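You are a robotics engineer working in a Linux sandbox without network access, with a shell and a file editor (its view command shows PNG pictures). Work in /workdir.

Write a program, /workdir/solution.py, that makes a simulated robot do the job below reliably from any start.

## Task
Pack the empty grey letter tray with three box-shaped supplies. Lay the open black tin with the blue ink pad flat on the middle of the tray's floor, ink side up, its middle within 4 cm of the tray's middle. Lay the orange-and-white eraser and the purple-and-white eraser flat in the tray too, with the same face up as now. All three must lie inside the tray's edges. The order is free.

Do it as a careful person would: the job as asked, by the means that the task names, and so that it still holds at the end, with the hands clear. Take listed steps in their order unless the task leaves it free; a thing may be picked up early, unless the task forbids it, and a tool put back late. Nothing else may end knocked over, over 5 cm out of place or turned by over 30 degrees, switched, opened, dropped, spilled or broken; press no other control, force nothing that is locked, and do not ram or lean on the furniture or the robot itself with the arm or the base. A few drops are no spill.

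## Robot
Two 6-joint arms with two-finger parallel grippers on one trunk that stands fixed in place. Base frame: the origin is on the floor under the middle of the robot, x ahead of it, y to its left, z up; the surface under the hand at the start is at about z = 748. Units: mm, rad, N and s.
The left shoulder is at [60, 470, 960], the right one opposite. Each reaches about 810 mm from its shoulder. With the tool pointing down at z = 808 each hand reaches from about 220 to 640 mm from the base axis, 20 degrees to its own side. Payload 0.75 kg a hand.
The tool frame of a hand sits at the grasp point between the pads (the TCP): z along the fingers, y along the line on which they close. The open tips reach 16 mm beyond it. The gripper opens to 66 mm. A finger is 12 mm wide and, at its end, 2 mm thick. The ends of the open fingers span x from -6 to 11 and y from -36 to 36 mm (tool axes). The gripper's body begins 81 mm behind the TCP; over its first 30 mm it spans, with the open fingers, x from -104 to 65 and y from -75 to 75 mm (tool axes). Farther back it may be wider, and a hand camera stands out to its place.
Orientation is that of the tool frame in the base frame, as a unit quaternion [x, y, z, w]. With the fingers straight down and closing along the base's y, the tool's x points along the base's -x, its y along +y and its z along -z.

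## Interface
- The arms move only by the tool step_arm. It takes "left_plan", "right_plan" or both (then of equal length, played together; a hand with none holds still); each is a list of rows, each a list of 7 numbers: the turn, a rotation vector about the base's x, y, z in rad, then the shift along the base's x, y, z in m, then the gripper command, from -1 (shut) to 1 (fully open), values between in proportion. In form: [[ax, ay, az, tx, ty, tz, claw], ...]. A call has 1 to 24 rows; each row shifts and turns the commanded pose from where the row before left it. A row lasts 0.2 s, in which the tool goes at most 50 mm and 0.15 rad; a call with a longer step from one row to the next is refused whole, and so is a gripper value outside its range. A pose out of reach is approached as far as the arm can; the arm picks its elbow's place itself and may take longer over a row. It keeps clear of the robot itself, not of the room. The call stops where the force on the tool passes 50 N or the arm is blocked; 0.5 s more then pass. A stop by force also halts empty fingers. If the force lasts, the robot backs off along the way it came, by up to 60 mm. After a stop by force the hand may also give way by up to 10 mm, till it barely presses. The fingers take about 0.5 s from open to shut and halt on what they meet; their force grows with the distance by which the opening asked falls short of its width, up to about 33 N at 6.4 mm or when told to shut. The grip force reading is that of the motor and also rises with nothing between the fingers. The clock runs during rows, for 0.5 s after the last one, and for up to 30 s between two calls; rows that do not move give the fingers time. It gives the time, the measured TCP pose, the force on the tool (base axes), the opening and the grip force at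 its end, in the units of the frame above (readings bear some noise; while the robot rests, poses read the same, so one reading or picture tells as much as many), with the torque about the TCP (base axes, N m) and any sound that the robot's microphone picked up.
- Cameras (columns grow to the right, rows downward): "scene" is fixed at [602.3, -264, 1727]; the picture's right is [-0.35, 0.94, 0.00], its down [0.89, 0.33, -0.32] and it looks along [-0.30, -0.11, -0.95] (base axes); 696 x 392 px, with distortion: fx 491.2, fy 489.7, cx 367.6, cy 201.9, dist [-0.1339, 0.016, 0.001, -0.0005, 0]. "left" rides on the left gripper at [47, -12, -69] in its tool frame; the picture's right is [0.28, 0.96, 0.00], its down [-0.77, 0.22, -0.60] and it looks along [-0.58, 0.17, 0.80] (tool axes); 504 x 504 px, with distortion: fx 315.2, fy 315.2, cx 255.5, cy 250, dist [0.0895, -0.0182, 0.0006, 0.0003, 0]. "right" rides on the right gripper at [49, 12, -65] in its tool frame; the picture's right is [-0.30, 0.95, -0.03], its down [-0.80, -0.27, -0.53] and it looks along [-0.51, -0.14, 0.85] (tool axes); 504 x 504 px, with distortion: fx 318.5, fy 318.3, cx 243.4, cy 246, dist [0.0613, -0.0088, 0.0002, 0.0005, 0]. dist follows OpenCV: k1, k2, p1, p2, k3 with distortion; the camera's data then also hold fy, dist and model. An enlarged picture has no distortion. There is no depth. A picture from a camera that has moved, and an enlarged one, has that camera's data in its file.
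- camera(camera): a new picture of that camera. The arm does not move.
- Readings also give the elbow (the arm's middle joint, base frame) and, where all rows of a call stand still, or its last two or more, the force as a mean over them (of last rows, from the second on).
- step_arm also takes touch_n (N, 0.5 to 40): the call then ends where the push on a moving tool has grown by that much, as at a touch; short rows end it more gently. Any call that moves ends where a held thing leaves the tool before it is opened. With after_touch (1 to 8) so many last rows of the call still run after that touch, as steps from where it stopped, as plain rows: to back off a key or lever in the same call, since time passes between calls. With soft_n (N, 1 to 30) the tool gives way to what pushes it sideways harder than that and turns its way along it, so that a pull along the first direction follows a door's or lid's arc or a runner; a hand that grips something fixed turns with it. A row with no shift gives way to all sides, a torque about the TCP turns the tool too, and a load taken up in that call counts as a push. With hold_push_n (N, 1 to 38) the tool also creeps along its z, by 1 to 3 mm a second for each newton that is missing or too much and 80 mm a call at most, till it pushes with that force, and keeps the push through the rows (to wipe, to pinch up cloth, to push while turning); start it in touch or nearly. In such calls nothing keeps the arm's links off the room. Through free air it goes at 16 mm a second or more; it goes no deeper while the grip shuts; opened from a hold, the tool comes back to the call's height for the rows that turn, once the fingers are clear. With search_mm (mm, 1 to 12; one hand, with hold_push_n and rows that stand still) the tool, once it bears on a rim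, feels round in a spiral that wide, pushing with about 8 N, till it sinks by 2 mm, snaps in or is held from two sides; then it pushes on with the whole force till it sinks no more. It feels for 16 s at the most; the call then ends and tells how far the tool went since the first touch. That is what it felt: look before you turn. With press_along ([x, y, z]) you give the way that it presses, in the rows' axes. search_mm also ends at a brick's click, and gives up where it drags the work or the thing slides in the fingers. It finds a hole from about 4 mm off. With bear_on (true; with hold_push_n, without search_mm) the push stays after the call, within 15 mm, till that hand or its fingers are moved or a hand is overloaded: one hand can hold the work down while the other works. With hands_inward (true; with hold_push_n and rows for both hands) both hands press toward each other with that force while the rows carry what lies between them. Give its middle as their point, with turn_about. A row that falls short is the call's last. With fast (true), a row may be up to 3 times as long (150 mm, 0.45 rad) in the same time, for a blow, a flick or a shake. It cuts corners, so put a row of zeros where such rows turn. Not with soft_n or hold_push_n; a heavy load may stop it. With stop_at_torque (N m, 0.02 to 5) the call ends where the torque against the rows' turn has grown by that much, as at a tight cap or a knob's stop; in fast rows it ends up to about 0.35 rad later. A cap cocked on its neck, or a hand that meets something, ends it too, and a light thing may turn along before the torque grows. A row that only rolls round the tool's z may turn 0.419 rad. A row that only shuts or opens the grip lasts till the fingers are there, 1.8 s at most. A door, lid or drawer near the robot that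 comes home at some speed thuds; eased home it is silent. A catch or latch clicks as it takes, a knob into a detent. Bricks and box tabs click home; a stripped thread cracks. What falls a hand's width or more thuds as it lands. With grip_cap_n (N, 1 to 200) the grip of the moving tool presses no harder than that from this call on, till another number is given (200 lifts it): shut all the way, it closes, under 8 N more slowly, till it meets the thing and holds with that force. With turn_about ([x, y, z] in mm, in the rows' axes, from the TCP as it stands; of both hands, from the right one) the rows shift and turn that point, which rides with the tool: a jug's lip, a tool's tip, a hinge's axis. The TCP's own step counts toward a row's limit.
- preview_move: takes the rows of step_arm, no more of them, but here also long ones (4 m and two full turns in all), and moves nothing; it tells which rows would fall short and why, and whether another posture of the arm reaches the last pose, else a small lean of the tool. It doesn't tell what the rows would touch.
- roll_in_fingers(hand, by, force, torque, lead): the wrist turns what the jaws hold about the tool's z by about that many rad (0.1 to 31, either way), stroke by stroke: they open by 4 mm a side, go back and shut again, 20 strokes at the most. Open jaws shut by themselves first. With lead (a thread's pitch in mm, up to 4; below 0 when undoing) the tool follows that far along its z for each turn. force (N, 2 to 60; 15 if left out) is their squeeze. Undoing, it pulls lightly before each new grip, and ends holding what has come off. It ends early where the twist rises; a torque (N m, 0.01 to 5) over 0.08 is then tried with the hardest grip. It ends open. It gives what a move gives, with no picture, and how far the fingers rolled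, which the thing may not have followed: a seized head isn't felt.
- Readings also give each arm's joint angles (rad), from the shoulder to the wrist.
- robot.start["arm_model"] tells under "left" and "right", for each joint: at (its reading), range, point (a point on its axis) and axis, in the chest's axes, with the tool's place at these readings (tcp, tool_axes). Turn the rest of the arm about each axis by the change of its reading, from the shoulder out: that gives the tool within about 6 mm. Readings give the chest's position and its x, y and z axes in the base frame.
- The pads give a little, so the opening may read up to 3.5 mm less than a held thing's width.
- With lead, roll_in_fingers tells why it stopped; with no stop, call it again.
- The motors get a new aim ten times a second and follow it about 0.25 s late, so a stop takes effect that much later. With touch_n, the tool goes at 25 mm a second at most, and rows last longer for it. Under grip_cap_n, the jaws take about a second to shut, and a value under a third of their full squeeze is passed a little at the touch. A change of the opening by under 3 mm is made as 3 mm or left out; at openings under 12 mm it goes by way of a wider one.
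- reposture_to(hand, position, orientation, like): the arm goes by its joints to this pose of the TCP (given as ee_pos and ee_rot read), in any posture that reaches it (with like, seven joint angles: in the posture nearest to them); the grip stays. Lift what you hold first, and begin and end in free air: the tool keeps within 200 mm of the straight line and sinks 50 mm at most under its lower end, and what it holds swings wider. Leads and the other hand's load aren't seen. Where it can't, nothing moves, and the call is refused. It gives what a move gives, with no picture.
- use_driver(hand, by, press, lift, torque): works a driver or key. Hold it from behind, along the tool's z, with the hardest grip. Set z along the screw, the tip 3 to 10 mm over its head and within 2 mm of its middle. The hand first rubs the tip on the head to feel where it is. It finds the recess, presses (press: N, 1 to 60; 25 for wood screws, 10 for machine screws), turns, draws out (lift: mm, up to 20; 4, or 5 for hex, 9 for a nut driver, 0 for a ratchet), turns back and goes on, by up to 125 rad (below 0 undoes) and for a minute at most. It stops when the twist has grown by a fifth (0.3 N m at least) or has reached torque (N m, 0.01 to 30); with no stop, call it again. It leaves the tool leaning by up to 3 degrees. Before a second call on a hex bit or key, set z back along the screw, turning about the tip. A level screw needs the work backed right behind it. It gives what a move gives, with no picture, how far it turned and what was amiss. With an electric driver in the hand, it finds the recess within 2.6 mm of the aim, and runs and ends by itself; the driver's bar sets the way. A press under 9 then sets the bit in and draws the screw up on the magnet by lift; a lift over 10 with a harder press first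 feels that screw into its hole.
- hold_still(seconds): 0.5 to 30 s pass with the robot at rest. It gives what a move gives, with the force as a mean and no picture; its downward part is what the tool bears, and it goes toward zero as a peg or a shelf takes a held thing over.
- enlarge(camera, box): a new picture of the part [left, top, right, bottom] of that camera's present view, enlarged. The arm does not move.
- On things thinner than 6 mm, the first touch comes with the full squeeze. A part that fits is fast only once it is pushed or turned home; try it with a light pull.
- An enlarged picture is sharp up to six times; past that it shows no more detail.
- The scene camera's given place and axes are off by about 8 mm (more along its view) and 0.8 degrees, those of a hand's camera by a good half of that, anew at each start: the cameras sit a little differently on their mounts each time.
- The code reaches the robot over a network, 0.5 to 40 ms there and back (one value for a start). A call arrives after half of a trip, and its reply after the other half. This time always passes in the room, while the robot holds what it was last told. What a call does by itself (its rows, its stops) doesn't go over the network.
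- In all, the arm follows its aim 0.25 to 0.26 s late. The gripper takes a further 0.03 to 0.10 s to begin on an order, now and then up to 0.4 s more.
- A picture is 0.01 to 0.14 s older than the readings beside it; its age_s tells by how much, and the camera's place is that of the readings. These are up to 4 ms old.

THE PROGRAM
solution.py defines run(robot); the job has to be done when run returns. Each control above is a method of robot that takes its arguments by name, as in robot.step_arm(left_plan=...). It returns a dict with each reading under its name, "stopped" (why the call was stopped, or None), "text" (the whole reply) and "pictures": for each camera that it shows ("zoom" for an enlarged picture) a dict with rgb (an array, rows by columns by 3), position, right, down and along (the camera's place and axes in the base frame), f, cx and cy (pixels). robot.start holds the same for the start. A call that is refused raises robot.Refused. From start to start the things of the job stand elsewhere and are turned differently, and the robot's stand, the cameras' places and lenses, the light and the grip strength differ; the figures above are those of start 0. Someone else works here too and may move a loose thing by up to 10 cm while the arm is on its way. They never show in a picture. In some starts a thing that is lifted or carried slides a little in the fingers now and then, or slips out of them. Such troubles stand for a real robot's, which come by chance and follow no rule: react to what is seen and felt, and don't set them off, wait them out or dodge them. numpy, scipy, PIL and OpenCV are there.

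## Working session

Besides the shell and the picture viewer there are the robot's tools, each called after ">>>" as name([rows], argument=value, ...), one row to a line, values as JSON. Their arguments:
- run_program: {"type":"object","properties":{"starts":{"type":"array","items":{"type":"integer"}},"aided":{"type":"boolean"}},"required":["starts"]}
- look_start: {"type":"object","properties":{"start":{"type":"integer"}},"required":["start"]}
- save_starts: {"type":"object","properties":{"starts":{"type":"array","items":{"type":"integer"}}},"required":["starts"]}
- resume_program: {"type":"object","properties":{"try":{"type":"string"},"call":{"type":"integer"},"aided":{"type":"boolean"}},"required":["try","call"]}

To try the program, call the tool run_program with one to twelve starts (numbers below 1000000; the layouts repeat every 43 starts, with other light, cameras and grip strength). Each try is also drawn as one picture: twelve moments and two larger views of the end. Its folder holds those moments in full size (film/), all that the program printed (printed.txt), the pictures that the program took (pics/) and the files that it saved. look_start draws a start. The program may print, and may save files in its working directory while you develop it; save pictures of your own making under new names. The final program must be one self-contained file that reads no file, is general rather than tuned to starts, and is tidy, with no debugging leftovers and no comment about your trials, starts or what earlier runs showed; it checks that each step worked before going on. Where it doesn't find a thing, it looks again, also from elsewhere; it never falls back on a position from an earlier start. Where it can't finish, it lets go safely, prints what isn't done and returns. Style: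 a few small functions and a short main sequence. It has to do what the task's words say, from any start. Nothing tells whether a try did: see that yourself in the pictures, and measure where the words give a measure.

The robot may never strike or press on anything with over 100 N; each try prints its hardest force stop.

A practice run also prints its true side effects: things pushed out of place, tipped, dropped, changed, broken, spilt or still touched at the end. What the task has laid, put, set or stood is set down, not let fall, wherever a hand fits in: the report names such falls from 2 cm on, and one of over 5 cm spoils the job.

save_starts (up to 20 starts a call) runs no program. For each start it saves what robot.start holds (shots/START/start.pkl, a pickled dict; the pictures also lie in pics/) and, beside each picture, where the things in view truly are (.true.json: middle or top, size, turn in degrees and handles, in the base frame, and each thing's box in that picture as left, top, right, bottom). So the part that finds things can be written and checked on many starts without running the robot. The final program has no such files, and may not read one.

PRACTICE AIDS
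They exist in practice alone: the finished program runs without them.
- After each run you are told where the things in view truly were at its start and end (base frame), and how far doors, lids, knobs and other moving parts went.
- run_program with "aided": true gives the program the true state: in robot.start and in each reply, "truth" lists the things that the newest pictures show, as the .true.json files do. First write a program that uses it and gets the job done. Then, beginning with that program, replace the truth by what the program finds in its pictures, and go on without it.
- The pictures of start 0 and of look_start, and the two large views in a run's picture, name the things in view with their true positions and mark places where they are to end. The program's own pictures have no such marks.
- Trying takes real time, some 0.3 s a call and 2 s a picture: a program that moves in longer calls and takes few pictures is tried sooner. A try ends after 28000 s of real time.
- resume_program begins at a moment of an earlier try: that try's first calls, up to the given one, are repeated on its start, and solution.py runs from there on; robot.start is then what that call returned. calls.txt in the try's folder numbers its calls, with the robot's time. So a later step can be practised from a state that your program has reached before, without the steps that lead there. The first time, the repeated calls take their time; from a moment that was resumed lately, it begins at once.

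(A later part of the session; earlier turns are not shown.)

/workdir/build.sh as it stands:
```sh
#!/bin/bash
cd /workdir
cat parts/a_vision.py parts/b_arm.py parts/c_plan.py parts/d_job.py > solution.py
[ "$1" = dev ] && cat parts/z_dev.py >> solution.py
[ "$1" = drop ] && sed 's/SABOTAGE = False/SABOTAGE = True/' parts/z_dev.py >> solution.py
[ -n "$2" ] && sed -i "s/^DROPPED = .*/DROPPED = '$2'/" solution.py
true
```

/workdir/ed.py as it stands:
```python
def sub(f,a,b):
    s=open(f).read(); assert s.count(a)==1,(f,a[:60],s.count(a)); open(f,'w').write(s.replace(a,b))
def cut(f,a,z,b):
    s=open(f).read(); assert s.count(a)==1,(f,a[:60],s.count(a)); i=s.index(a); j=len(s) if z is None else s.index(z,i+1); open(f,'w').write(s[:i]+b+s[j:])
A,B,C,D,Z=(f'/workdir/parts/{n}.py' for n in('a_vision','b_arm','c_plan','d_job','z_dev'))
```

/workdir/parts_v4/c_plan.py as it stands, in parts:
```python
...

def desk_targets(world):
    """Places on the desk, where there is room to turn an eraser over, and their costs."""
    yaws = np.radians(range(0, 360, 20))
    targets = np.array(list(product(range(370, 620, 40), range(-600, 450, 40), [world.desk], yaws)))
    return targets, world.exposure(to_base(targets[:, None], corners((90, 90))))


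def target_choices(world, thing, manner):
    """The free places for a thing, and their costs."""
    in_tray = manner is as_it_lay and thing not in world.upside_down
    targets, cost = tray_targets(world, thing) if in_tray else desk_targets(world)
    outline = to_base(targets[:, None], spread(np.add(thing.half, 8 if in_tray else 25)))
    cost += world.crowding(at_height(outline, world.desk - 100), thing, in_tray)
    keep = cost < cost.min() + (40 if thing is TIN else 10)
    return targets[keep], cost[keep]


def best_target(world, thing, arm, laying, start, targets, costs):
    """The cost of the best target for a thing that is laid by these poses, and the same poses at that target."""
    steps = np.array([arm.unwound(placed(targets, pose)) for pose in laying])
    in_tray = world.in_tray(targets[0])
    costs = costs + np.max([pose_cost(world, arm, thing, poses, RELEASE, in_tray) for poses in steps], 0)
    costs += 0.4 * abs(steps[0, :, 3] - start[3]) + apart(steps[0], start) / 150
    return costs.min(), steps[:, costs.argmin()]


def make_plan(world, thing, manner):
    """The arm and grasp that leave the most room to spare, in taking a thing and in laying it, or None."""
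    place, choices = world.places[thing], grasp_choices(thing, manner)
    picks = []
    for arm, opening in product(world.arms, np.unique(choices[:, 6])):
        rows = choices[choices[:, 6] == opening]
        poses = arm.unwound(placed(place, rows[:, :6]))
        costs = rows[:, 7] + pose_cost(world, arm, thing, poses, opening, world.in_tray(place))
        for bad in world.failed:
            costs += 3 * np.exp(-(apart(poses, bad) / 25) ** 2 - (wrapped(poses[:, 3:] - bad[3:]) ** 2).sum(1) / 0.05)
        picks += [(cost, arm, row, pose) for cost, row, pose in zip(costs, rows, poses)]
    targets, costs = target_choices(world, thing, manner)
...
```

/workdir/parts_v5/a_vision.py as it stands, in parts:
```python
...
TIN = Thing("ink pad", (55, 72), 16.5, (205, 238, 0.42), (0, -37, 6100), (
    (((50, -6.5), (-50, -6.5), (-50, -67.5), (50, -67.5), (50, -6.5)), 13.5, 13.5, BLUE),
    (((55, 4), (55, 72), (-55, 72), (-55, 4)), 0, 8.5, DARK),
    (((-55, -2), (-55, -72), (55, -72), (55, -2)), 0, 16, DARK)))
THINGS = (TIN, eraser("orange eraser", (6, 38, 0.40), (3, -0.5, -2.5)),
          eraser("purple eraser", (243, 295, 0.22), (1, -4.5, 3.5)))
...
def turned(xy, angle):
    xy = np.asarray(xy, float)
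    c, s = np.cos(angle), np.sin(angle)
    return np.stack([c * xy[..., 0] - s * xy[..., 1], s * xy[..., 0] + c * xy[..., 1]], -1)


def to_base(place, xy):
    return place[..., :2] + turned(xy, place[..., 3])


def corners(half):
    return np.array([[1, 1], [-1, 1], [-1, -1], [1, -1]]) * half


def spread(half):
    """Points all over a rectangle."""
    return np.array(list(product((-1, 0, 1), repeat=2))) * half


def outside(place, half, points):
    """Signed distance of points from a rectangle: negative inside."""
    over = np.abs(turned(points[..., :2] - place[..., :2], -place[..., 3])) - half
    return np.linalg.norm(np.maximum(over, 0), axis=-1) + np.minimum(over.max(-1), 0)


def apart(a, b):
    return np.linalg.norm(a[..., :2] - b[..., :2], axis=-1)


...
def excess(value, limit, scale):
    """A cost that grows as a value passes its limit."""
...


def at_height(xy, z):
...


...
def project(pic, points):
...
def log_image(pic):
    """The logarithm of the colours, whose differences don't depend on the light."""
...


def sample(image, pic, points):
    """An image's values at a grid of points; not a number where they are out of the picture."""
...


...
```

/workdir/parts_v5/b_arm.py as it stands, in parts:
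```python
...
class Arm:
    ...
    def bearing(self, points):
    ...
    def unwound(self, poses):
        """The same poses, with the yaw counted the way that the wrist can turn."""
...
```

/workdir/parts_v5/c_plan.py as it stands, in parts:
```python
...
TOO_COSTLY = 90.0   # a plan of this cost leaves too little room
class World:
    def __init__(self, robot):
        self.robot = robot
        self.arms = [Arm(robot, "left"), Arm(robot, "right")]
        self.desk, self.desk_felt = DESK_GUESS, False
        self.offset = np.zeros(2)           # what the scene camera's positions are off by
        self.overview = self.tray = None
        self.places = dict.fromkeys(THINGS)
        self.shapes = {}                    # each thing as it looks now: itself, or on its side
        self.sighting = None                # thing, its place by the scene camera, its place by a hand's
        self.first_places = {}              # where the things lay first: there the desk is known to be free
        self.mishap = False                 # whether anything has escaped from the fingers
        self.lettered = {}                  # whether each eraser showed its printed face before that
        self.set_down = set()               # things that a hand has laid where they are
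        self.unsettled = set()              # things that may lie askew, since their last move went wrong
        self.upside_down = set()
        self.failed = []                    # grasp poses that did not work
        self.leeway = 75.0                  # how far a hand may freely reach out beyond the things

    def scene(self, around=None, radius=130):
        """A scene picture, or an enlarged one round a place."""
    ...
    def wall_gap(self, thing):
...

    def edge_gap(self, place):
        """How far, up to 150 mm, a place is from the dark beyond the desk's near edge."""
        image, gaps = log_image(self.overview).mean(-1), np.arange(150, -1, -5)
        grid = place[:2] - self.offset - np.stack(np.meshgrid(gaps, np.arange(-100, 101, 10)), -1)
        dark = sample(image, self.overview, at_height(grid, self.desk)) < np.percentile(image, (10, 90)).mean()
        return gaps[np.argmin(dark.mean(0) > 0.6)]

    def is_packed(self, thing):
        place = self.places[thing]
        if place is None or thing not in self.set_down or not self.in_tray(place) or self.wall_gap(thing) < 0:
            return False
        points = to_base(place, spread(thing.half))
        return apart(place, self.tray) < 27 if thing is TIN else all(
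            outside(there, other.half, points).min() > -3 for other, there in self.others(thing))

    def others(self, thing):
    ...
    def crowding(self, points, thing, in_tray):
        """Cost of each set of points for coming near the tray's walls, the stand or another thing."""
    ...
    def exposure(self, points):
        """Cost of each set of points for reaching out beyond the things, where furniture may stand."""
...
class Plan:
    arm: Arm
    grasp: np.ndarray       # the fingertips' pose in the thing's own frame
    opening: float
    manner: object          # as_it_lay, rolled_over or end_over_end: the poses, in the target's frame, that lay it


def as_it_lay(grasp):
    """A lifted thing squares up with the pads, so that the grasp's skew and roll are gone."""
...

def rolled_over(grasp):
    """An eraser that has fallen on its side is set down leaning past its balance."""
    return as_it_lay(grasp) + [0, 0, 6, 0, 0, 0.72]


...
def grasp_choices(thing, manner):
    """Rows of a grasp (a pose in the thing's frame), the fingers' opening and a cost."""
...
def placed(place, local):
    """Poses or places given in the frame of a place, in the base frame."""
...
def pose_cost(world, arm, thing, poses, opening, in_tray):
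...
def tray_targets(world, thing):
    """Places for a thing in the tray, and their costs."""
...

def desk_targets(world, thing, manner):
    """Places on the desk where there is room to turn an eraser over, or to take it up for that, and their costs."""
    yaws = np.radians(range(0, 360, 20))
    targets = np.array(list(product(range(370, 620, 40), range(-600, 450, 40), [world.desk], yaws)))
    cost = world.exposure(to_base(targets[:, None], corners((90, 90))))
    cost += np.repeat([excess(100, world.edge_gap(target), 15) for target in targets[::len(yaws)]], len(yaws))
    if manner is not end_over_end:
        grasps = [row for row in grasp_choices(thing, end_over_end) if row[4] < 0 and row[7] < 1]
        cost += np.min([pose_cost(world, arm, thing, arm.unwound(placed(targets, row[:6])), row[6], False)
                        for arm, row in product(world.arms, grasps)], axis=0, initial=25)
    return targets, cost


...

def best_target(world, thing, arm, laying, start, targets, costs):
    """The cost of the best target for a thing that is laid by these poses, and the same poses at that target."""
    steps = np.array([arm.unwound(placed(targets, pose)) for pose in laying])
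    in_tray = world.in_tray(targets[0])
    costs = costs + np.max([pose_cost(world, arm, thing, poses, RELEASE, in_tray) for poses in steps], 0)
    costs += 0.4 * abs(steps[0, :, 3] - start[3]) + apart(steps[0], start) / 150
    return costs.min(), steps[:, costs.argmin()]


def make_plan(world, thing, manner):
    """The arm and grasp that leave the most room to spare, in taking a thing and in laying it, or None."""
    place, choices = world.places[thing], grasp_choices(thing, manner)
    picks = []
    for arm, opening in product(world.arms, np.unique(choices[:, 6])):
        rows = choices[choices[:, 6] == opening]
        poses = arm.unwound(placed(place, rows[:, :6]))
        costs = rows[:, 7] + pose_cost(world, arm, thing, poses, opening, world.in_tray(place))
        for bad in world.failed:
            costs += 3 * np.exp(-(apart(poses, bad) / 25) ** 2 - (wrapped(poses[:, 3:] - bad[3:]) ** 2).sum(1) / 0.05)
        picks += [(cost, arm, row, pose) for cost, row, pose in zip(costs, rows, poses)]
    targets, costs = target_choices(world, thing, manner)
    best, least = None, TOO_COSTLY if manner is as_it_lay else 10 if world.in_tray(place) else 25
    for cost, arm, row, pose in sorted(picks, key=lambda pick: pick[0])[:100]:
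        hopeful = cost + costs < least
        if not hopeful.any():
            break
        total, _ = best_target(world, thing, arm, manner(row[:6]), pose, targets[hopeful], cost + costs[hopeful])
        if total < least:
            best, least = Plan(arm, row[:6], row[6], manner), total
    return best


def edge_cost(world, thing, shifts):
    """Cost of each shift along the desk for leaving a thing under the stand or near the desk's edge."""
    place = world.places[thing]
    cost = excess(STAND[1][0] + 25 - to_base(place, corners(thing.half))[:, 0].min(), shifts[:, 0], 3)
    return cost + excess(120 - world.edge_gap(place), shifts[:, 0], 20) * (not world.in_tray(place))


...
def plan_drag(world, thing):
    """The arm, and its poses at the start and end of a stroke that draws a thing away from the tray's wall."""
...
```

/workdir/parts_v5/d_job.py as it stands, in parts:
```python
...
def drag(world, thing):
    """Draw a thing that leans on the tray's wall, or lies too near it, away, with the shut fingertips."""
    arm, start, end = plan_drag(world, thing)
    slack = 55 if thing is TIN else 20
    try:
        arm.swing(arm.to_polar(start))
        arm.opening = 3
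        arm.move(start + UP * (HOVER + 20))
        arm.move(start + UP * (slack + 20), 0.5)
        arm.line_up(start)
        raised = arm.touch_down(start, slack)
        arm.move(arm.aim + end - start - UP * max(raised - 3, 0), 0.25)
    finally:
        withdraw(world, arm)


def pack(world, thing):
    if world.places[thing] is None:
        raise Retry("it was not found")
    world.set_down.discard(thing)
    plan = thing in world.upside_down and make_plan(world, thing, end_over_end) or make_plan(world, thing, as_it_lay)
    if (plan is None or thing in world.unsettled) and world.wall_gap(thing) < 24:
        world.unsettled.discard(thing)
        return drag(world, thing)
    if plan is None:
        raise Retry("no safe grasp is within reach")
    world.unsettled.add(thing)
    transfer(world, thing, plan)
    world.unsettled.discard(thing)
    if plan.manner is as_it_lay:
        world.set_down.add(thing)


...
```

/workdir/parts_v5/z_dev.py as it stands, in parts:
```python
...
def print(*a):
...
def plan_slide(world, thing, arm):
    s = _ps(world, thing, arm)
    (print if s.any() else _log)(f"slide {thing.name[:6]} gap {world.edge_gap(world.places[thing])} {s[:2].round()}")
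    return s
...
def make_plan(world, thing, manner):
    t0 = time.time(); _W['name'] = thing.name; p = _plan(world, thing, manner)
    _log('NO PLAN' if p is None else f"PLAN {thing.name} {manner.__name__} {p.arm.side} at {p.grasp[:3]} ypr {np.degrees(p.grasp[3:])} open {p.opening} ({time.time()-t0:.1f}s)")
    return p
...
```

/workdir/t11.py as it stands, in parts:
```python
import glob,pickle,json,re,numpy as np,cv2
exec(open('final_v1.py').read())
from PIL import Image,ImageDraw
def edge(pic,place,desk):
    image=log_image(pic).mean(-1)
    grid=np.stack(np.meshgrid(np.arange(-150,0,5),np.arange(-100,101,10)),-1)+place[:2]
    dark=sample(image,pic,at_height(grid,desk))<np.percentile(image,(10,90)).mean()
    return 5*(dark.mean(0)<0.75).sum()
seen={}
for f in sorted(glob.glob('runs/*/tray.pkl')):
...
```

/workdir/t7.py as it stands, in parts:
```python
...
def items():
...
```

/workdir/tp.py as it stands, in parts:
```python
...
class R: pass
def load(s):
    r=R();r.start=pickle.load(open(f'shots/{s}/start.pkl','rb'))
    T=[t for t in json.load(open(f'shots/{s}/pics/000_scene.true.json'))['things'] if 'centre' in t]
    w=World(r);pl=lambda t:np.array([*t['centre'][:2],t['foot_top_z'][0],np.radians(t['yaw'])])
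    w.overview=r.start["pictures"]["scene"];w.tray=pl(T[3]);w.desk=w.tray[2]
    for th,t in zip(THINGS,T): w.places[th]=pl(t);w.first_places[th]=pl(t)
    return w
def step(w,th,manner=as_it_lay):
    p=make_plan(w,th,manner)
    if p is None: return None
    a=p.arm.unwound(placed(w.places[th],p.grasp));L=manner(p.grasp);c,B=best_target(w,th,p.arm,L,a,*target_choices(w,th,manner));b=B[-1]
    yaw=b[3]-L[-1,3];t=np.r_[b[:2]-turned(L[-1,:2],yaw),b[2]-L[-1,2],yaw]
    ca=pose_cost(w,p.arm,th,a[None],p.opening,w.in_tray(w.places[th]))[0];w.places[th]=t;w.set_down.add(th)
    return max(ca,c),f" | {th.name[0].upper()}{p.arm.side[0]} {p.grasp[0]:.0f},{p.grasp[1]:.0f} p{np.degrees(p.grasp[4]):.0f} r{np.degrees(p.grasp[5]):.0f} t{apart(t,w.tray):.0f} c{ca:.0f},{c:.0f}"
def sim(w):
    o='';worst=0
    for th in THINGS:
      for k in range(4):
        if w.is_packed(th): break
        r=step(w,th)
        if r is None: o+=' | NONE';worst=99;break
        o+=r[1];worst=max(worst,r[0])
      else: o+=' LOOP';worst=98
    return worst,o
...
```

View /tmp/a.png

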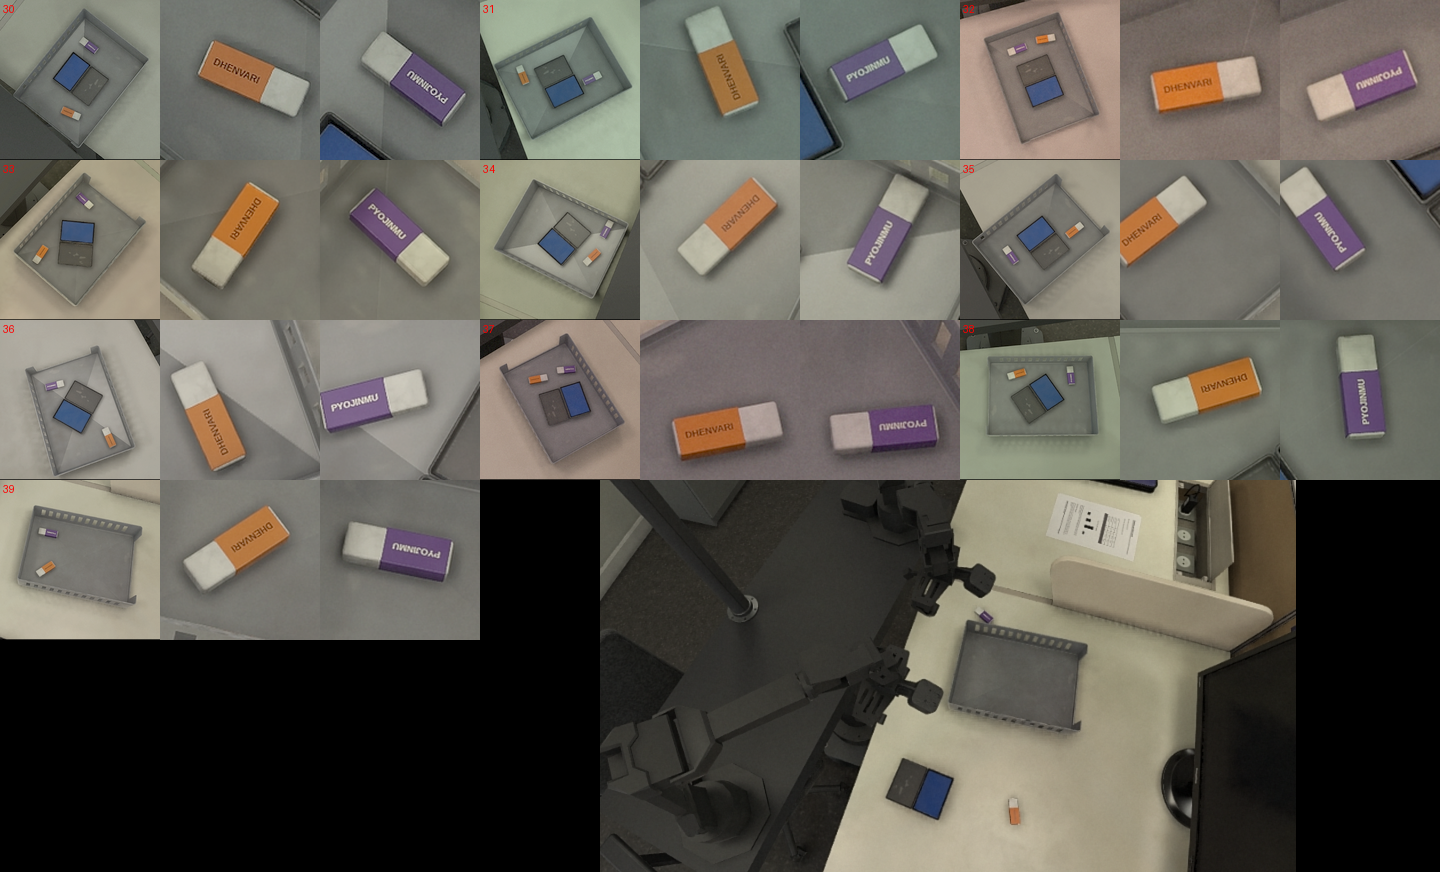

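```bash
cd /workdir; rm -rf parts_v6; cp -r parts parts_v6; python3 - <<'E'
from ed import *
cut(C,'''    def edge_gap(self, place):''','''    def is_packed''','''    def edge_gaps(self, places):
        """How far, up to 150 mm, each place is from the dark beyond the desk's near edge."""
        image, gaps = log_image(self.overview).mean(-1), np.arange(0, 151, 5)
        strip = np.stack(np.meshgrid(-gaps, np.arange(-80, 81, 10)), -1) - self.offset
        seen = np.array([sample(image, self.overview, at_height(place[:2] + strip, self.desk)) for place in places])
        return (gaps * ((seen > np.percentile(image, (10, 90)).mean()).mean(1) > 0.4)).max(1)

''')
sub(C,'world.edge_gap(place)','world.edge_gaps([place])')
sub(Z,'world.edge_gap(world.places[thing])','world.edge_gaps([world.places[thing]])')
sub(C,'''    manner: object          # as_it_lay, rolled_over or end_over_end: the poses, in the target's frame, that lay it
''','''    manner: object          # one of the next four functions: the poses, in the target's frame, that lay it
    cost: float
''')
sub(C,'''def rolled_over(grasp):''','''def set_aside(grasp):
    """A thing that can't be packed in one go is laid on the desk, for the other hand or another grasp."""
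    return as_it_lay(grasp)


def rolled_over(grasp):''')
cut(C,'def desk_targets(','def best_target(','''def desk_targets(world):
    """Places on the desk, and their costs."""
    spots = np.array(list(product(range(290, 620, 30), range(-600, 450, 30), [world.desk], [0])))
    cost = world.exposure(to_base(spots[:, None], corners((90, 90)))) + excess(100, world.edge_gaps(spots), 8)
    turns = np.outer(np.radians(range(0, 360, 20)), [0, 0, 0, 1])
    return (spots[:, None] + turns).reshape(-1, 4), np.repeat(cost, len(turns))


def onward_cost(world, thing, places, manner):
    """Cost of taking a thing from each of these places on the desk and laying it in that manner."""
    choices, rows = target_choices(world, thing, manner), grasp_choices(thing, manner)
    square = (rows[:, 5] == 0) & np.isclose(np.sin(2 * rows[:, 3]), 0) & (rows[:, 6] >= 40) & (rows[:, 7] < 8)
    least = np.full(len(places), TOO_COSTLY)
    for arm, row in product(world.arms, rows[square]):
        start = np.r_[world.tray[:3], arm.bearing(world.tray)]
        cost = row[7] + best_target(world, thing, arm, manner(row[:6]), start, *choices)[0]
        hopeful = cost < least
        if hopeful.any():
            poses = arm.unwound(placed(places[hopeful], row[:6]))
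            least[hopeful] = np.minimum(least[hopeful], cost + pose_cost(world, arm, thing, poses, row[6], False))
    return least


def target_choices(world, thing, manner):
    """The free places for a thing, and their costs."""
    in_tray = manner is as_it_lay
    targets, cost = tray_targets(world, thing) if in_tray else desk_targets(world)
    outline = to_base(targets[:, None], spread(np.add(thing.half, 8 if in_tray or thing is TIN else 25)))
    cost += world.crowding(at_height(outline, world.desk - 100), thing, in_tray)
    keep = cost < cost.min() + (40 if thing is TIN or manner is set_aside else 10)
    targets, cost = targets[keep], cost[keep]
    if manner is set_aside:
        cost += onward_cost(world, thing, targets, end_over_end if thing in world.upside_down else as_it_lay)
    return targets, cost


''')
sub(C,'def make_plan(world, thing, manner):','def make_plan(world, thing, manner, limit):')
cut(C,'''    best, least = None, TOO_COSTLY if''','''def edge_cost(''','''    best = None
    for cost, arm, row, pose in sorted(picks, key=lambda pick: pick[0])[:100]:
        hopeful = cost + costs < limit
        if not hopeful.any():
            break
        total, _ = best_target(world, thing, arm, manner(row[:6]), pose, targets[hopeful], cost + costs[hopeful])
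        if total < limit:
            best, limit = Plan(arm, row[:6], row[6], manner, total), total
    return best


def choose_plan(world, thing):
    """A plan for the thing's next move: by way of another place on the desk, where that is clearly easier."""
    plan = make_plan(world, thing, end_over_end if thing in world.upside_down else as_it_lay, TOO_COSTLY)
    if plan and plan.cost < 30:
        return plan
    return make_plan(world, thing, set_aside, plan.cost - 12 if plan else TOO_COSTLY) or plan


''')
sub(D,'plan = thing in world.upside_down and make_plan(world, thing, end_over_end) or make_plan(world, thing, as_it_lay)','plan = choose_plan(world, thing)')
sub(Z,'''def make_plan(world, thing, manner):''','''def make_plan(world, thing, manner, limit):''')
sub(Z,'_plan(world, thing, manner)\n','_plan(world, thing, manner, limit)\n')
sub(Z,'open {p.opening} (','open {p.opening} cost {p.cost:.0f} (')
cut('tp.py','def step(','def sim(','''def step(w,th):
    t0=time.process_time();p=choose_plan(w,th);dt=time.process_time()-t0
    if p is None: return None
    manner=p.manner
    a=p.arm.unwound(placed(w.places[th],p.grasp));L=manner(p.grasp);c,B=best_target(w,th,p.arm,L,a,*target_choices(w,th,manner));b=B[-1]
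    yaw=b[3]-L[-1,3];t=np.r_[b[:2]-turned(L[-1,:2],yaw),b[2]-L[-1,2],yaw]
    ca=pose_cost(w,p.arm,th,a[None],p.opening,w.in_tray(w.places[th]))[0];w.places[th]=t
    if manner is as_it_lay: w.set_down.add(th)
    if manner is end_over_end: w.upside_down.discard(th)
    return p.cost,f" | {th.name[0].upper()}{p.arm.side[0]} {'' if manner is as_it_lay else manner.__name__+str(t[:2])+str(w.edge_gaps([t]))} p{np.degrees(p.grasp[4]):.0f} t{apart(t,w.tray):.0f} c{ca:.0f},{p.cost:.0f} {dt:.0f}s"
''')
sub('tp.py','''w.overview=r.start["pictures"]["scene"];''','''w.overview=overview(s,r);''')
sub('tp.py','def load(s):','''import glob
from PIL import Image
def overview(s,r):
    pic=dict(r.start["pictures"]["scene"])
    for d in sorted(glob.glob(f'runs/0[123]?_start{s}'))[::-1]:
        f=[x for x in sorted(glob.glob(d+'/pics/*scene.png')) if not x.endswith('000_scene.png')]
        if f and d[5:8] in('015','016','026','033'): pic['rgb']=np.array(Image.open(f[0]).convert('RGB'));break
    return pic
def load(s):''')
sub('tp.py','Pool(4)','Pool(2)')
E
time python3 tp.py
```

```text
 0 | Ir  p-8 t0 c0,2 0s | Or  p0 t108 c5,10 0s | Pr  p8 t106 c5,14 0s
 1 | Ir  p0 t0 c1,3 0s | Or  p22 t121 c0,9 1s | Pl  p16 t121 c0,11 1s
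 2 | Ir  p8 t0 c1,4 0s | Or  p8 t109 c0,4 0s | Pl  p0 t121 c1,5 0s
 3 | Ir  p8 t0 c0,4 0s | Ol  p-8 t114 c0,10 1s | Pr  p8 t121 c4,19 0s
 4 | Il  p34 t0 c1,10 1s | Ol  p0 t121 c4,13 0s | Pr  p16 t134 c2,22 1s
 5 | Ir  p0 t0 c0,7 0s | Or  p-8 t121 c2,10 0s | Pl  p0 t121 c0,7 0s
 6 | Ir  p8 t0 c1,4 0s | Ol  p0 t114 c1,5 0s | Pr  p28 t109 c4,18 0s
 7 | Ir  p8 t0 c0,3 0s | Or  p8 t109 c1,5 0s | Pl  p0 t121 c0,8 0s
 8 | Ir  p22 t0 c2,12 0s | Or  p0 t121 c13,29 0s | Pl  p0 t114 c0,9 0s
 9 | Ir  p-16 t10 c7,24 0s | Ol  p0 t114 c0,3 0s | Pr  p-16 t121 c4,19 1s
10 | Ir  p16 t0 c1,7 0s | Or  p8 t109 c0,9 1s | Pl  p0 t121 c2,10 0s
11 | Ir  p0 t0 c0,3 0s | Or  p34 t121 c2,16 0s | Pl  p8 t128 c3,17 1s
12 | Ir  p34 t0 c8,17 0s | Or  p22 t106 c8,24 0s | Pl  p0 t121 c11,22 0s
13 | Ir  p16 t0 c0,5 0s | Or  p0 t121 c0,8 0s | Pl  p8 t128 c1,13 1s
14 | Ir  p16 t0 c0,4 0s | Ol  p0 t121 c1,7 0s | Pr  p34 t121 c4,31 4s
15 | Ir  p8 t0 c0,3 0s | Ol  p0 t121 c0,8 0s | Pr  p16 t121 c4,21 0s
16 | Ir  p0 t0 c0,3 0s | Ol  p0 t121 c0,6 0s | Pr  p0 t121 c0,7 0s
17 | Ir  p0 t0 c0,2 0s | Ol  p-8 t121 c0,6 0s | Pr  p0 t114 c1,5 0s
18 | Ir  p0 t0 c0,5 0s | Or  p-8 t108 c0,7 0s | Pl  p-16 t129 c1,21 1s
19 | Ir  p22 t0 c1,10 0s | Or  p16 t109 c1,12 1s | Pl  p-8 t108 c3,13 0s
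20 | Ir  p22 t0 c1,9 0s | Ol  p28 t106 c1,13 1s | Pr  p-8 t129 c0,18 1s
21 | Ir  p0 t0 c0,3 0s | Or  p-8 t121 c1,6 0s | Pl  p-8 t121 c0,10 1s
22 | Ir  p-8 t0 c0,3 0s | Or  p16 t106 c1,6 0s | Pl  p-16 t121 c0,18 1s
23 | Ir  p0 t0 c0,3 0s | Or  p16 t121 c5,15 0s | Pl  p22 t117 c4,29 0s
24 | Ir  p0 t0 c0,3 0s | Or  p0 t121 c3,10 0s | Pl  p8 t128 c4,18 1s
25 | Ir  p-8 t0 c0,4 0s | Or  p0 t106 c0,4 0s | Pl  p0 t114 c0,3 0s
26 | Ir  p0 t0 c0,2 0s | Or  p16 t114 c0,6 0s | Pl  p0 t114 c0,4 0s
27 | Ir  p-8 t0 c0,7 0s | Or  p34 t96 c2,23 1s | Pl  p-8 t121 c0,13 1s
28 | Ir  p0 t0 c1,3 0s | Or  p0 t114 c4,14 1s | Pl  p0 t121 c7,15 0s
29 | Ir  p8 t0 c0,3 0s | Or  p0 t121 c5,13 0s | Pl  p0 t121 c2,10 1s
30 | Ir  p8 t0 c2,8 0s | Or  p22 t109 c15,33 4s | Pl  p0 t114 c2,10 0s
31 | Ir  p0 t0 c0,3 0s | Ol  p0 t121 c0,7 0s | Pr  p0 t121 c1,8 0s
32 | Ir  p16 t10 c1,9 0s | Ol  p0 t114 c0,5 0s | Pr  p8 t121 c1,11 0s
33 | Ir  p0 t0 c0,3 0s | Or  p-8 t121 c2,10 1s | Pl  p0 t121 c0,7 0s
34 | Ir  p22 t0 c1,8 0s | Ol  p-8 t114 c3,7 0s | Pr  p0 t121 c1,14 1s
35 | Ir  p-8 t0 c1,4 0s | Or  p0 t121 c0,5 0s | Pl  p28 t106 c3,18 1s
36 | Ir  p22 t0 c1,6 0s | Ol  p-8 t121 c0,6 0s | Pr  p22 t121 c3,11 1s
37 | Ir  p16 t0 c1,8 0s | Or  p16 t109 c0,11 1s | Pl  p0 t121 c1,8 0s
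38 | Ir  p16 t0 c1,6 0s | Or  p28 t121 c4,25 0s | Pl  p0 t121 c2,11 0s
39 | Ir set_aside[350. -60.][100] p0 t297 c0,4 9s | Il  p8 t0 c0,3 0s | Or set_aside[350. -30.][105] p34 t277 c2,50 3s | Ol  p16 t121 c0,9 0s | Pl  p0 t121 c2,10 0s
real	0m49.014s
user	1m15.617s
sys	0m0.165s
```

```bash
cd /workdir; cat > t13.py <<'E'
exec(open('tp.py').read().split("if __name__")[0])
ims=[]
for s in map(int,sys.argv[1:]):
    w=load(s); im=w.overview['rgb'].copy()
    T,c=desk_targets(w)
    for t,k in zip(T[::18],c[::18]):
        cv2.circle(im,tuple(map(int,project(w.overview,t[:3]))),2,(0,200,0) if k<5 else (255,160,0) if k<40 else (255,0,0),-1)
    if s==39:
      for th in (TIN,TIN,THINGS[1],THINGS[1]):
        p=choose_plan(w,th); print(p.grasp[:2],np.degrees(p.grasp[3:]),p.opening,p.cost); print(step(w,th))
        cv2.polylines(im,[project(w.overview,at_height(to_base(w.places[th],corners(th.half)),w.desk)).astype(np.int32)],True,(0,0,255),1)
    ims.append(im)
cv2.imwrite('/tmp/b.png',np.vstack([np.hstack(ims[i:i+2]) for i in range(0,len(ims),2)])[...,::-1])
E
python3 t13.py 39 12 20 0
```

```text
[-54.  28.] [270.   0.   0.] 40.0 3.7943124407190547
(np.float64(3.7943124407190547), ' | Ir set_aside[350. -60.][100] p0 t297 c0,4 9s')
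[54. 28.] [270.   8.   0.] 40.0 2.9713185609113415
(np.float64(2.9713185609113415), ' | Il  p8 t0 c0,3 0s')
[-2.  0.] [223.  34.  14.] 64.0 49.78533565028586
(np.float64(49.78533565028586), ' | Or set_aside[350. -30.][105] p34 t277 c2,50 3s')
[-4.  0.] [180.  16.   0.] 52.0 9.296432489684427
(np.float64(9.296432489684427), ' | Ol  p16 t121 c0,9 0s')
```

View /tmp/b.png

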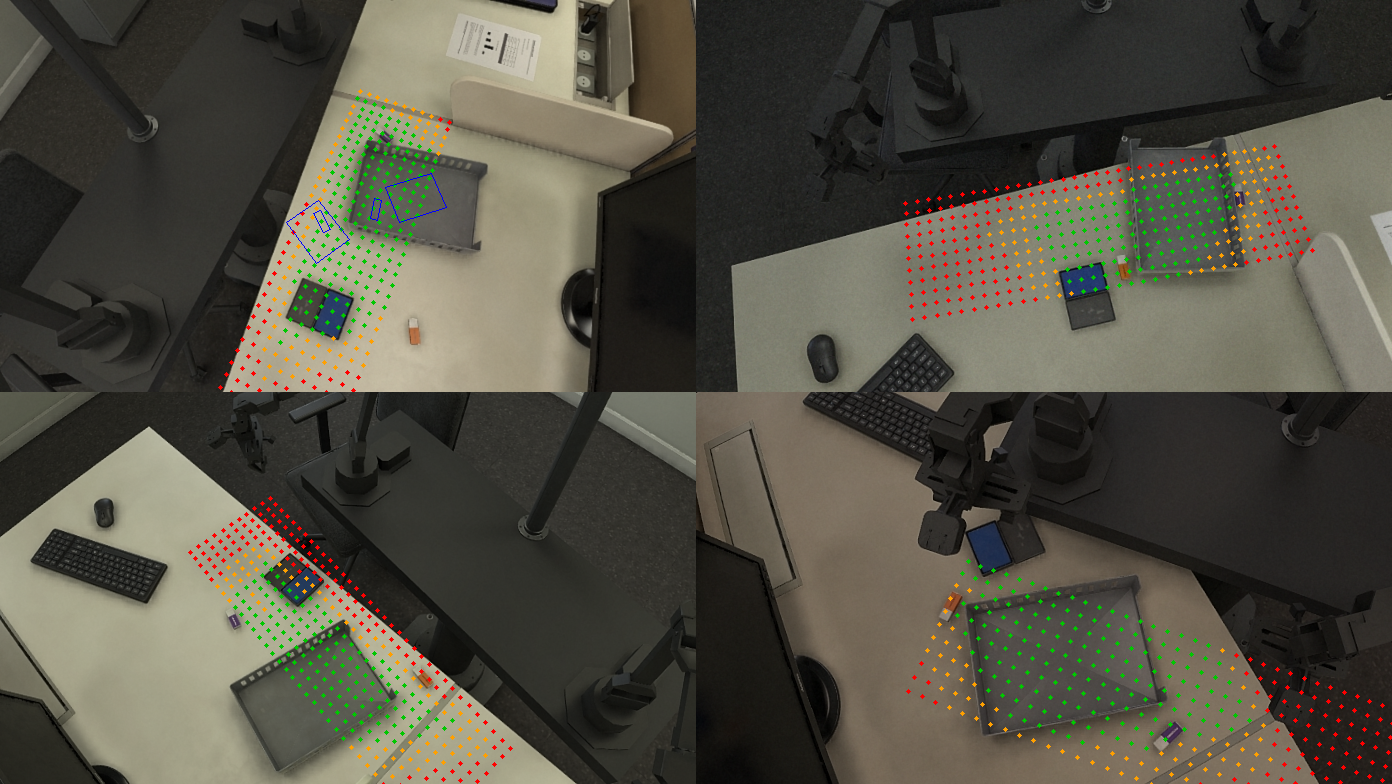

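```bash
cd /workdir; python3 - <<'E'
from ed import *
sub(C,'np.arange(-80, 81, 10)','np.arange(-140, 141, 10)')
sub(C,'.mean(1) > 0.4)).max(1)','.mean(1) > 0.45)).max(1)')
E
python3 t13.py 39 12 20 25; python3 - <<'E'
import sys; sys.argv=['']
exec(open('tp.py').read().split("if __name__")[0])
for s in range(40):
    w=load(s); print(s,w.edge_gaps(list(w.places.values())),end='; ')
E
./build.sh dev; timeout 500 python3 smoke.py | tail -2
```

```text
[-54.  28.] [270.   0.   0.] 40.0 3.7943124407190547
(np.float64(3.7943124407190547), ' | Ir set_aside[350. -60.][100] p0 t297 c0,4 10s')
[54. 28.] [270.   8.   0.] 40.0 2.9713185609113415
(np.float64(2.9713185609113415), ' | Il  p8 t0 c0,3 0s')
[-2.  0.] [223.  34.  14.] 64.0 49.78533565028586
(np.float64(49.78533565028586), ' | Or set_aside[350. -30.][100] p34 t277 c2,50 3s')
[-4.  0.] [180.  16.   0.] 52.0 9.296432489684427
(np.float64(9.296432489684427), ' | Ol  p16 t121 c0,9 0s')
0 [ 95 140 150]; 1 [150 150 150]; 2 [ 45 120 130]; 3 [125 100 150]; 4 [150 150 150]; 5 [ 80 150 100]; 6 [145 150 150]; 7 [150 150 100]; 8 [ 95 150  95]; 9 [150 150 150]; 10 [ 85 150  50]; 11 [150 150  25]; 12 [150 150 150]; 13 [150 150 150]; 14 [150 150 150]; 15 [150 150 150]; 16 [130 125 150]; 17 [150  80  95]; 18 [ 85 150 145]; 19 [150 140  85]; 20 [ 60  35 150]; 21 [150 150  25]; 22 [ 30 150  35]; 23 [150 150 150]; 24 [150 150 150]; 25 [ 50 150 120]; 26 [110 150  55]; 27 [150 150 125]; 28 [100 150 100]; 29 [150 150  45]; 30 [150 150  60]; 31 [100  80 150]; 32 [150 150 150]; 33 [150 150 135]; 34 [105  60 150]; 35 [120 150 150]; 36 [140  60 150]; 37 [150 150 150]; 38 [150 150  55]; 39 [150 150 150]; 3/0: 2 [156] all three lie in the tray; 1/1: 15 [603] all three lie in the tray; 8/2: 15 [356] all three lie in the tray; 12/3: 15 [474] not done: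 orange eraser; 5/4: 3 [153] all three lie in the tray; 9/5: 20 [668] all three lie in the tray; 14/6: 8 [208] all three lie in the tray; 0/7: 26 [352] not done: orange eraser
```

View /tmp/b.png

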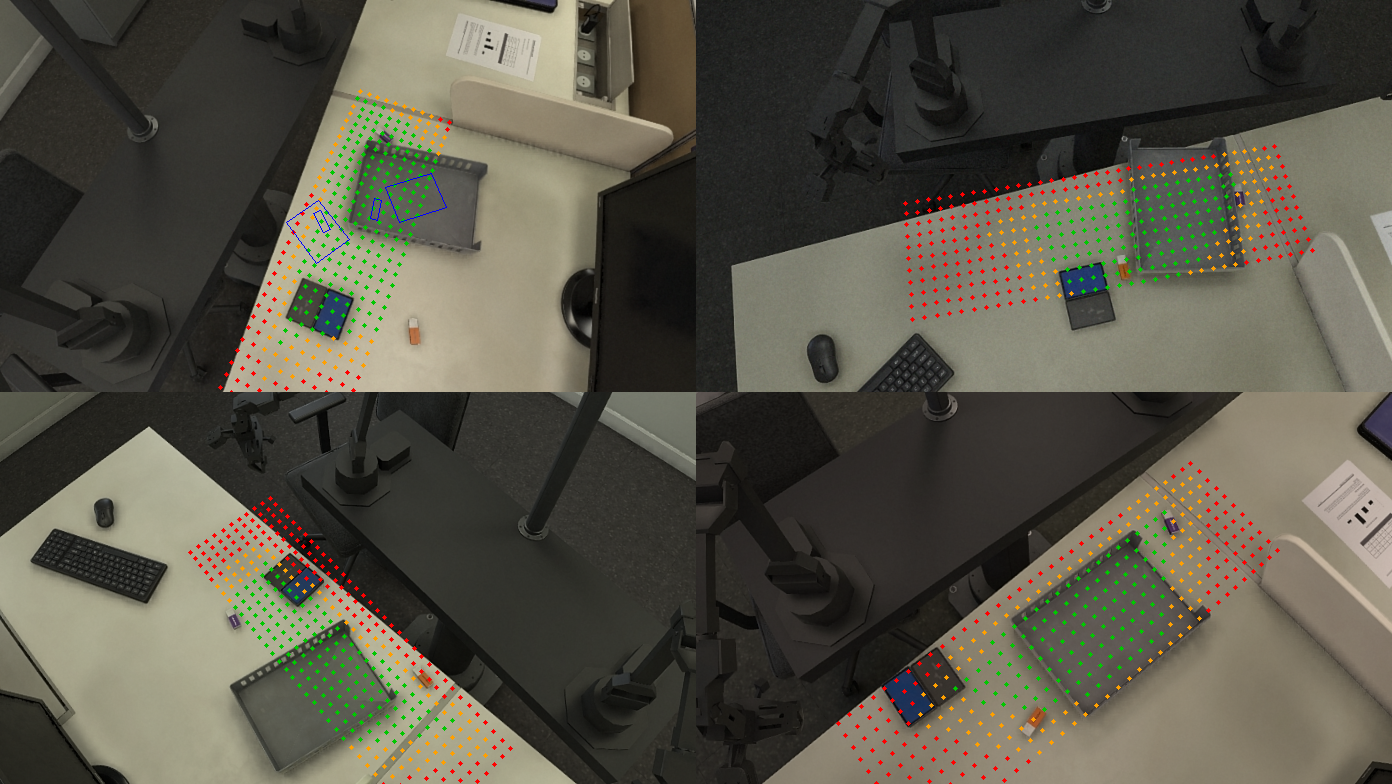

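```bash
cd /workdir; python3 - <<'E'
import sys; sys.argv=['']
exec(open('tp.py').read().split("if __name__")[0])
np.set_printoptions(precision=2,linewidth=220)
w=load(39); image=log_image(w.overview).mean(-1); print(np.percentile(image,(10,50,90)))
for y in (-200,-60,100):
    strip=np.stack(np.meshgrid(np.arange(230,341,10),np.arange(-140,141,10)+y),-1).astype(float)
    print(y,np.median(sample(image,w.overview,at_height(strip,w.desk)),0))
out=[]
for s in range(40):
    w=load(s); image=log_image(w.overview).mean(-1); lo,hi=np.percentile(image,(10,90)); v=[]
    for th in THINGS[1:]:
        ring=at_height(to_base(w.places[th],spread((45,25)))[None],w.desk); v.append((np.median(sample(image,w.overview,ring))-lo)/(hi-lo))
    t=(np.median(sample(image,w.overview,at_height(to_base(w.tray,spread((80,120)))[None],w.desk)))-lo)/(hi-lo)
    out.append((min(v),t))
print(np.sort(np.array(out).T))
E
```

```text
[3.85 4.34 5.23]
-200 [3.9  3.88 3.89 4.16 5.22 5.26 5.26 5.26 5.26 5.26 5.26 5.26]
-60 [3.95 4.05 4.55 5.21 5.24 5.25 5.25 5.25 5.25 5.25 5.26 5.25]
100 [4.17 5.1  5.17 5.2  5.21 5.22 5.22 5.22 5.22 5.22 5.21 5.19]
[[0.55 0.64 0.68 0.73 0.74 0.75 0.76 0.77 0.78 0.79 0.79 0.79 0.8  0.81 0.83 0.84 0.85 0.86 0.87 0.87 0.87 0.88 0.88 0.88 0.89 0.89 0.93 0.93 0.93 0.95 0.95 0.96 0.96 0.98 0.98 0.99 0.99 1.   1.   1.02]
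 [0.55 0.55 0.56 0.58 0.58 0.59 0.6  0.61 0.61 0.62 0.62 0.63 0.64 0.64 0.66 0.67 0.67 0.68 0.68 0.68 0.69 0.69 0.69 0.69 0.69 0.71 0.71 0.71 0.71 0.73 0.73 0.73 0.73 0.76 0.76 0.76 0.77 0.77 0.82 0.87]]
```

```bash
cd /workdir; python3 - <<'E'
from ed import *
sub(C,'np.arange(-140, 141, 10)','np.arange(-100, 101, 10)')
sub(C,'.mean(1) > 0.45)).max(1)','.mean(1) > 0.4)).max(1)')
E
./build.sh dev; python3 tp.py 39
```

```text
39 | Ir set_aside[350. -60.][100] p0 t297 c0,4 9s | Il  p8 t0 c0,3 0s | Or set_aside[350. -30.][105] p34 t277 c2,50 3s | Ol  p16 t121 c0,9 0s | Pl  p0 t121 c2,10 0s
```

>>> run_program(starts=[39,82,125,168], aided=true)

```text
start 39: the program ran to its end; ended at 640 s after 543 calls; force stops 0; side effects: none; picture: runs/035_start39/film.png
truly, at the start (base frame, mm): ink pad middle [442.0, -235.0, 749.0], turned 92.0 degrees; out tray top [570.0, 139.0, 745.0], turned 100.0 degrees; eraser middle [679.0, -194.0, 747.0], turned 115.0 degrees; eraser middle [411.0, 299.0, 747.0], turned 158.0 degrees; out tray middle [570.0, 139.0, 774.0], turned 100.0 degrees
truly, at the end (base frame, mm): ink pad middle [569.0, 150.0, 753.0], turned 130.0 degrees; out tray top [570.0, 139.0, 745.0], turned 100.0 degrees; eraser middle [478.0, 68.0, 751.0], turned -79.0 degrees; eraser middle [438.0, 165.0, 751.0], turned 87.0 degrees
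truly, parts that move: window monitor plus button slides from 0 (shut) to 2 (open) mm: -0 at the start, -0 to -0 on the way, -0 at the end; window monitor minus button slides from 0 (shut) to 2 (open) mm: -0 at the start, -0 to -0 on the way, -0 at the end; window monitor input button slides from 0 (shut) to 2 (open) mm: -0 at the start, -0 to -0 on the way, -0 at the end
[38] stopped in row 6 (right hand): the held thing left the tool
[67] set_aside
  -> ink pa tilt 0 gap -205 h 0
[120] slide ink pa gap [90] [18.  8.]
[133] it is not in the fingers
[164] it is not where it was expected
[252] stopped in row 2 (right hand): the held thing left the tool
[281] set_aside
  -> orange tilt 180 gap -260 h 0
[332] end_over_end
  -> orange tilt 0 gap -235 h 0
[397] set_aside
  -> orange tilt 0 gap -104 h 0
[542] all three lie in the tray
END off 11 [(25, 0, 4), (35, 0, 4), (22, 0, 4)] (wall gap, tilt, height)

start 82: the program ran to its end; ended at 317 s after 284 calls; force stops 0; side effects: none; picture: runs/035_start82/film.png
truly, at the start (base frame, mm): ink pad middle [442.0, -235.0, 749.0], turned 91.0 degrees; out tray top [570.0, 139.0, 745.0], turned 100.0 degrees; eraser middle [679.0, -194.0, 747.0], turned 115.0 degrees; eraser middle [411.0, 299.0, 747.0], turned 158.0 degrees; out tray middle [570.0, 139.0, 774.0], turned 100.0 degrees
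truly, at the end (base frame, mm): ink pad middle [565.0, 143.0, 753.0], turned 131.0 degrees; out tray top [570.0, 139.0, 745.0], turned 100.0 degrees; eraser middle [471.0, 66.0, 751.0], turned 101.0 degrees; eraser middle [450.0, 184.0, 751.0], turned -171.0 degrees
truly, parts that move: window monitor minus button slides from 0 (shut) to 2 (open) mm: -0 at the start, -0 to -0 on the way, -0 at the end; window monitor plus button slides from 0 (shut) to 2 (open) mm: -0 at the start, -0 to -0 on the way, -0 at the end; window monitor input button slides from 0 (shut) to 2 (open) mm: -0 at the start, -0 to -0 on the way, -0 at the end; window monitor power button slides from 0 (shut) to 2 (open) mm: -0 at the start, -0 to -0 on the way, -0 at the end
[36] set_aside
  -> ink pa tilt 0 gap -200 h 0
[142] set_aside
  -> orange tilt 0 gap -114 h 0
[283] all three lie in the tray
END off 6 [(31, 0, 4), (34, 0, 4), (23, 0, 4)] (wall gap, tilt, height)

start 125: the program ran to its end; ended at 330 s after 300 calls; force stops 0; side effects: none; picture: runs/035_start125/film.png
truly, at the start (base frame, mm): ink pad middle [442.0, -235.0, 749.0], turned 92.0 degrees; out tray top [570.0, 139.0, 745.0], turned 100.0 degrees; eraser middle [679.0, -194.0, 747.0], turned 115.0 degrees; eraser middle [411.0, 299.0, 747.0], turned 158.0 degrees; out tray middle [570.0, 139.0, 774.0], turned 100.0 degrees
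truly, at the end (base frame, mm): ink pad middle [566.0, 149.0, 753.0], turned 132.0 degrees; out tray top [570.0, 139.0, 745.0], turned 100.0 degrees; eraser middle [475.0, 67.0, 751.0], turned 101.0 degrees; eraser middle [440.0, 161.0, 751.0], turned 86.0 degrees
truly, parts that move: window monitor power button slides from 0 (shut) to 2 (open) mm: -0 at the start, -0 to -0 on the way, -0 at the end
[35] set_aside
  -> ink pa tilt 0 gap -201 h 0
[85] slide ink pa gap [95] [18.  8.]
[149] set_aside
  -> orange tilt 0 gap -117 h 0
[201] slide orange gap [95] [14. 14.]
[299] all three lie in the tray
END off 11 [(25, 0, 4), (34, 0, 4), (23, 0, 4)] (wall gap, tilt, height)

start 168: the program ran to its end; ended at 358 s after 310 calls; force stops 0; side effects: none; picture: runs/035_start168/film.png
truly, at the start (base frame, mm): ink pad middle [442.0, -235.0, 749.0], turned 91.0 degrees; out tray top [570.0, 139.0, 745.0], turned 100.0 degrees; eraser middle [679.0, -194.0, 747.0], turned 115.0 degrees; eraser middle [411.0, 299.0, 747.0], turned 158.0 degrees; out tray middle [570.0, 139.0, 774.0], turned 100.0 degrees
truly, at the end (base frame, mm): ink pad middle [565.0, 145.0, 753.0], turned 131.0 degrees; out tray top [571.0, 138.0, 745.0], turned 101.0 degrees; eraser middle [473.0, 62.0, 751.0], turned -79.0 degrees; eraser middle [437.0, 167.0, 751.0], turned 86.0 degrees
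truly, parts that move: window monitor minus button slides from 0 (shut) to 2 (open) mm: -0 at the start, -0 to -0 on the way, -0 at the end; window monitor plus button slides from 0 (shut) to 2 (open) mm: -0 at the start, -0 to -0 on the way, -0 at the end
[37] set_aside
  -> ink pa tilt 0 gap -201 h 0
[90] slide ink pa gap [95] [18.  8.]
[155] set_aside
  -> orange tilt 0 gap -104 h 0
[206] slide orange gap [90] [20.  0.]
[309] all three lie in the tray
END off 9 [(28, 0, 4), (33, 0, 4), (20, 0, 4)] (wall gap, tilt, height)
```

```bash
cd /workdir; python3 - <<'E'
from ed import *
sub(D,'''    slack = 55 if thing is TIN else 20
''','''    slack = 55 if thing is TIN else 20
    world.mishap = True
''')
sub(C,'# whether anything has escaped from the fingers','# whether anything has escaped from the fingers or been dragged')
E
cat > t12.py <<'E'
exec(open('tp.py').read().split("if __name__")[0])
def ok(w):
    return all(w.wall_gap(t)>10 and not w.in_tray(p) and w.edge_gaps([p])[0]>=25 and all(outside(q,o.half,to_base(p,spread(t.half))).min()>5 for o,q in w.others(t)) for t,p in w.places.items())
def trial(k):
    rng=np.random.default_rng(k); s=k%40; mode=sys.argv[1]; w=load(s)
    base=[w.tray.copy()]+[p.copy() for p in w.places.values()]
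    for _ in range(3000):
        for i,(p,b) in enumerate(zip([w.tray,*w.places.values()],base)):
            p[:]=b+np.r_[turned([rng.uniform(30,100),0],rng.uniform(0,6.3)),0,rng.uniform(-3,3)*(i>0)]*(i>0 or mode=='tray')
        if ok(w): break
    else: return None
    for t,p in w.places.items(): w.first_places[t]=p.copy()
    if mode=='flip': w.upside_down.add(THINGS[1+k//40%2])
    o=f'{k} L{s} tray{w.tray[:2]}'; worst=0
    for th in THINGS:
        o+=f' {th.name[0]}{w.places[th][:2]}d{min(apart(a.shoulder,w.places[th]) for a in w.arms):.0f}'
        for n in range(7):
            if w.is_packed(th): break
            r=step(w,th)
            if r: o+=' '+('S' if 'aside' in r[1] else 'E' if 'end_' in r[1] else 'L')+f'{r[0]:.0f}'; continue
            if w.wall_gap(th)>=24: n=9;o+=' NONE';break
            try: a,b,c=plan_drag(w,th)
            except Retry: n=9;o+=' NODRAG';break
            w.places[th][:2]+=(c-b)[:2]*.8; o+=' D'
        else: n=9;o+=' LOOP'
        worst=max(worst,n)
    return worst,o.replace('.','')
R_=[r for r in Pool(2).map(trial,range(int(sys.argv[2])),1) if r]
print(np.bincount([r[0] for r in R_]))
for r in R_:
    if r[0]>int(sys.argv[3]): print(r[1])
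E
(python3 t12.py move 120 2; python3 t12.py tray 80 2; python3 t12.py flip 80 4) > /tmp/stress.txt 2>&1; cat /tmp/stress.txt
```

```text
Still running in the background as job /tmp/bash_jobs.1000/cf35038e5313 (pid 9538).
```

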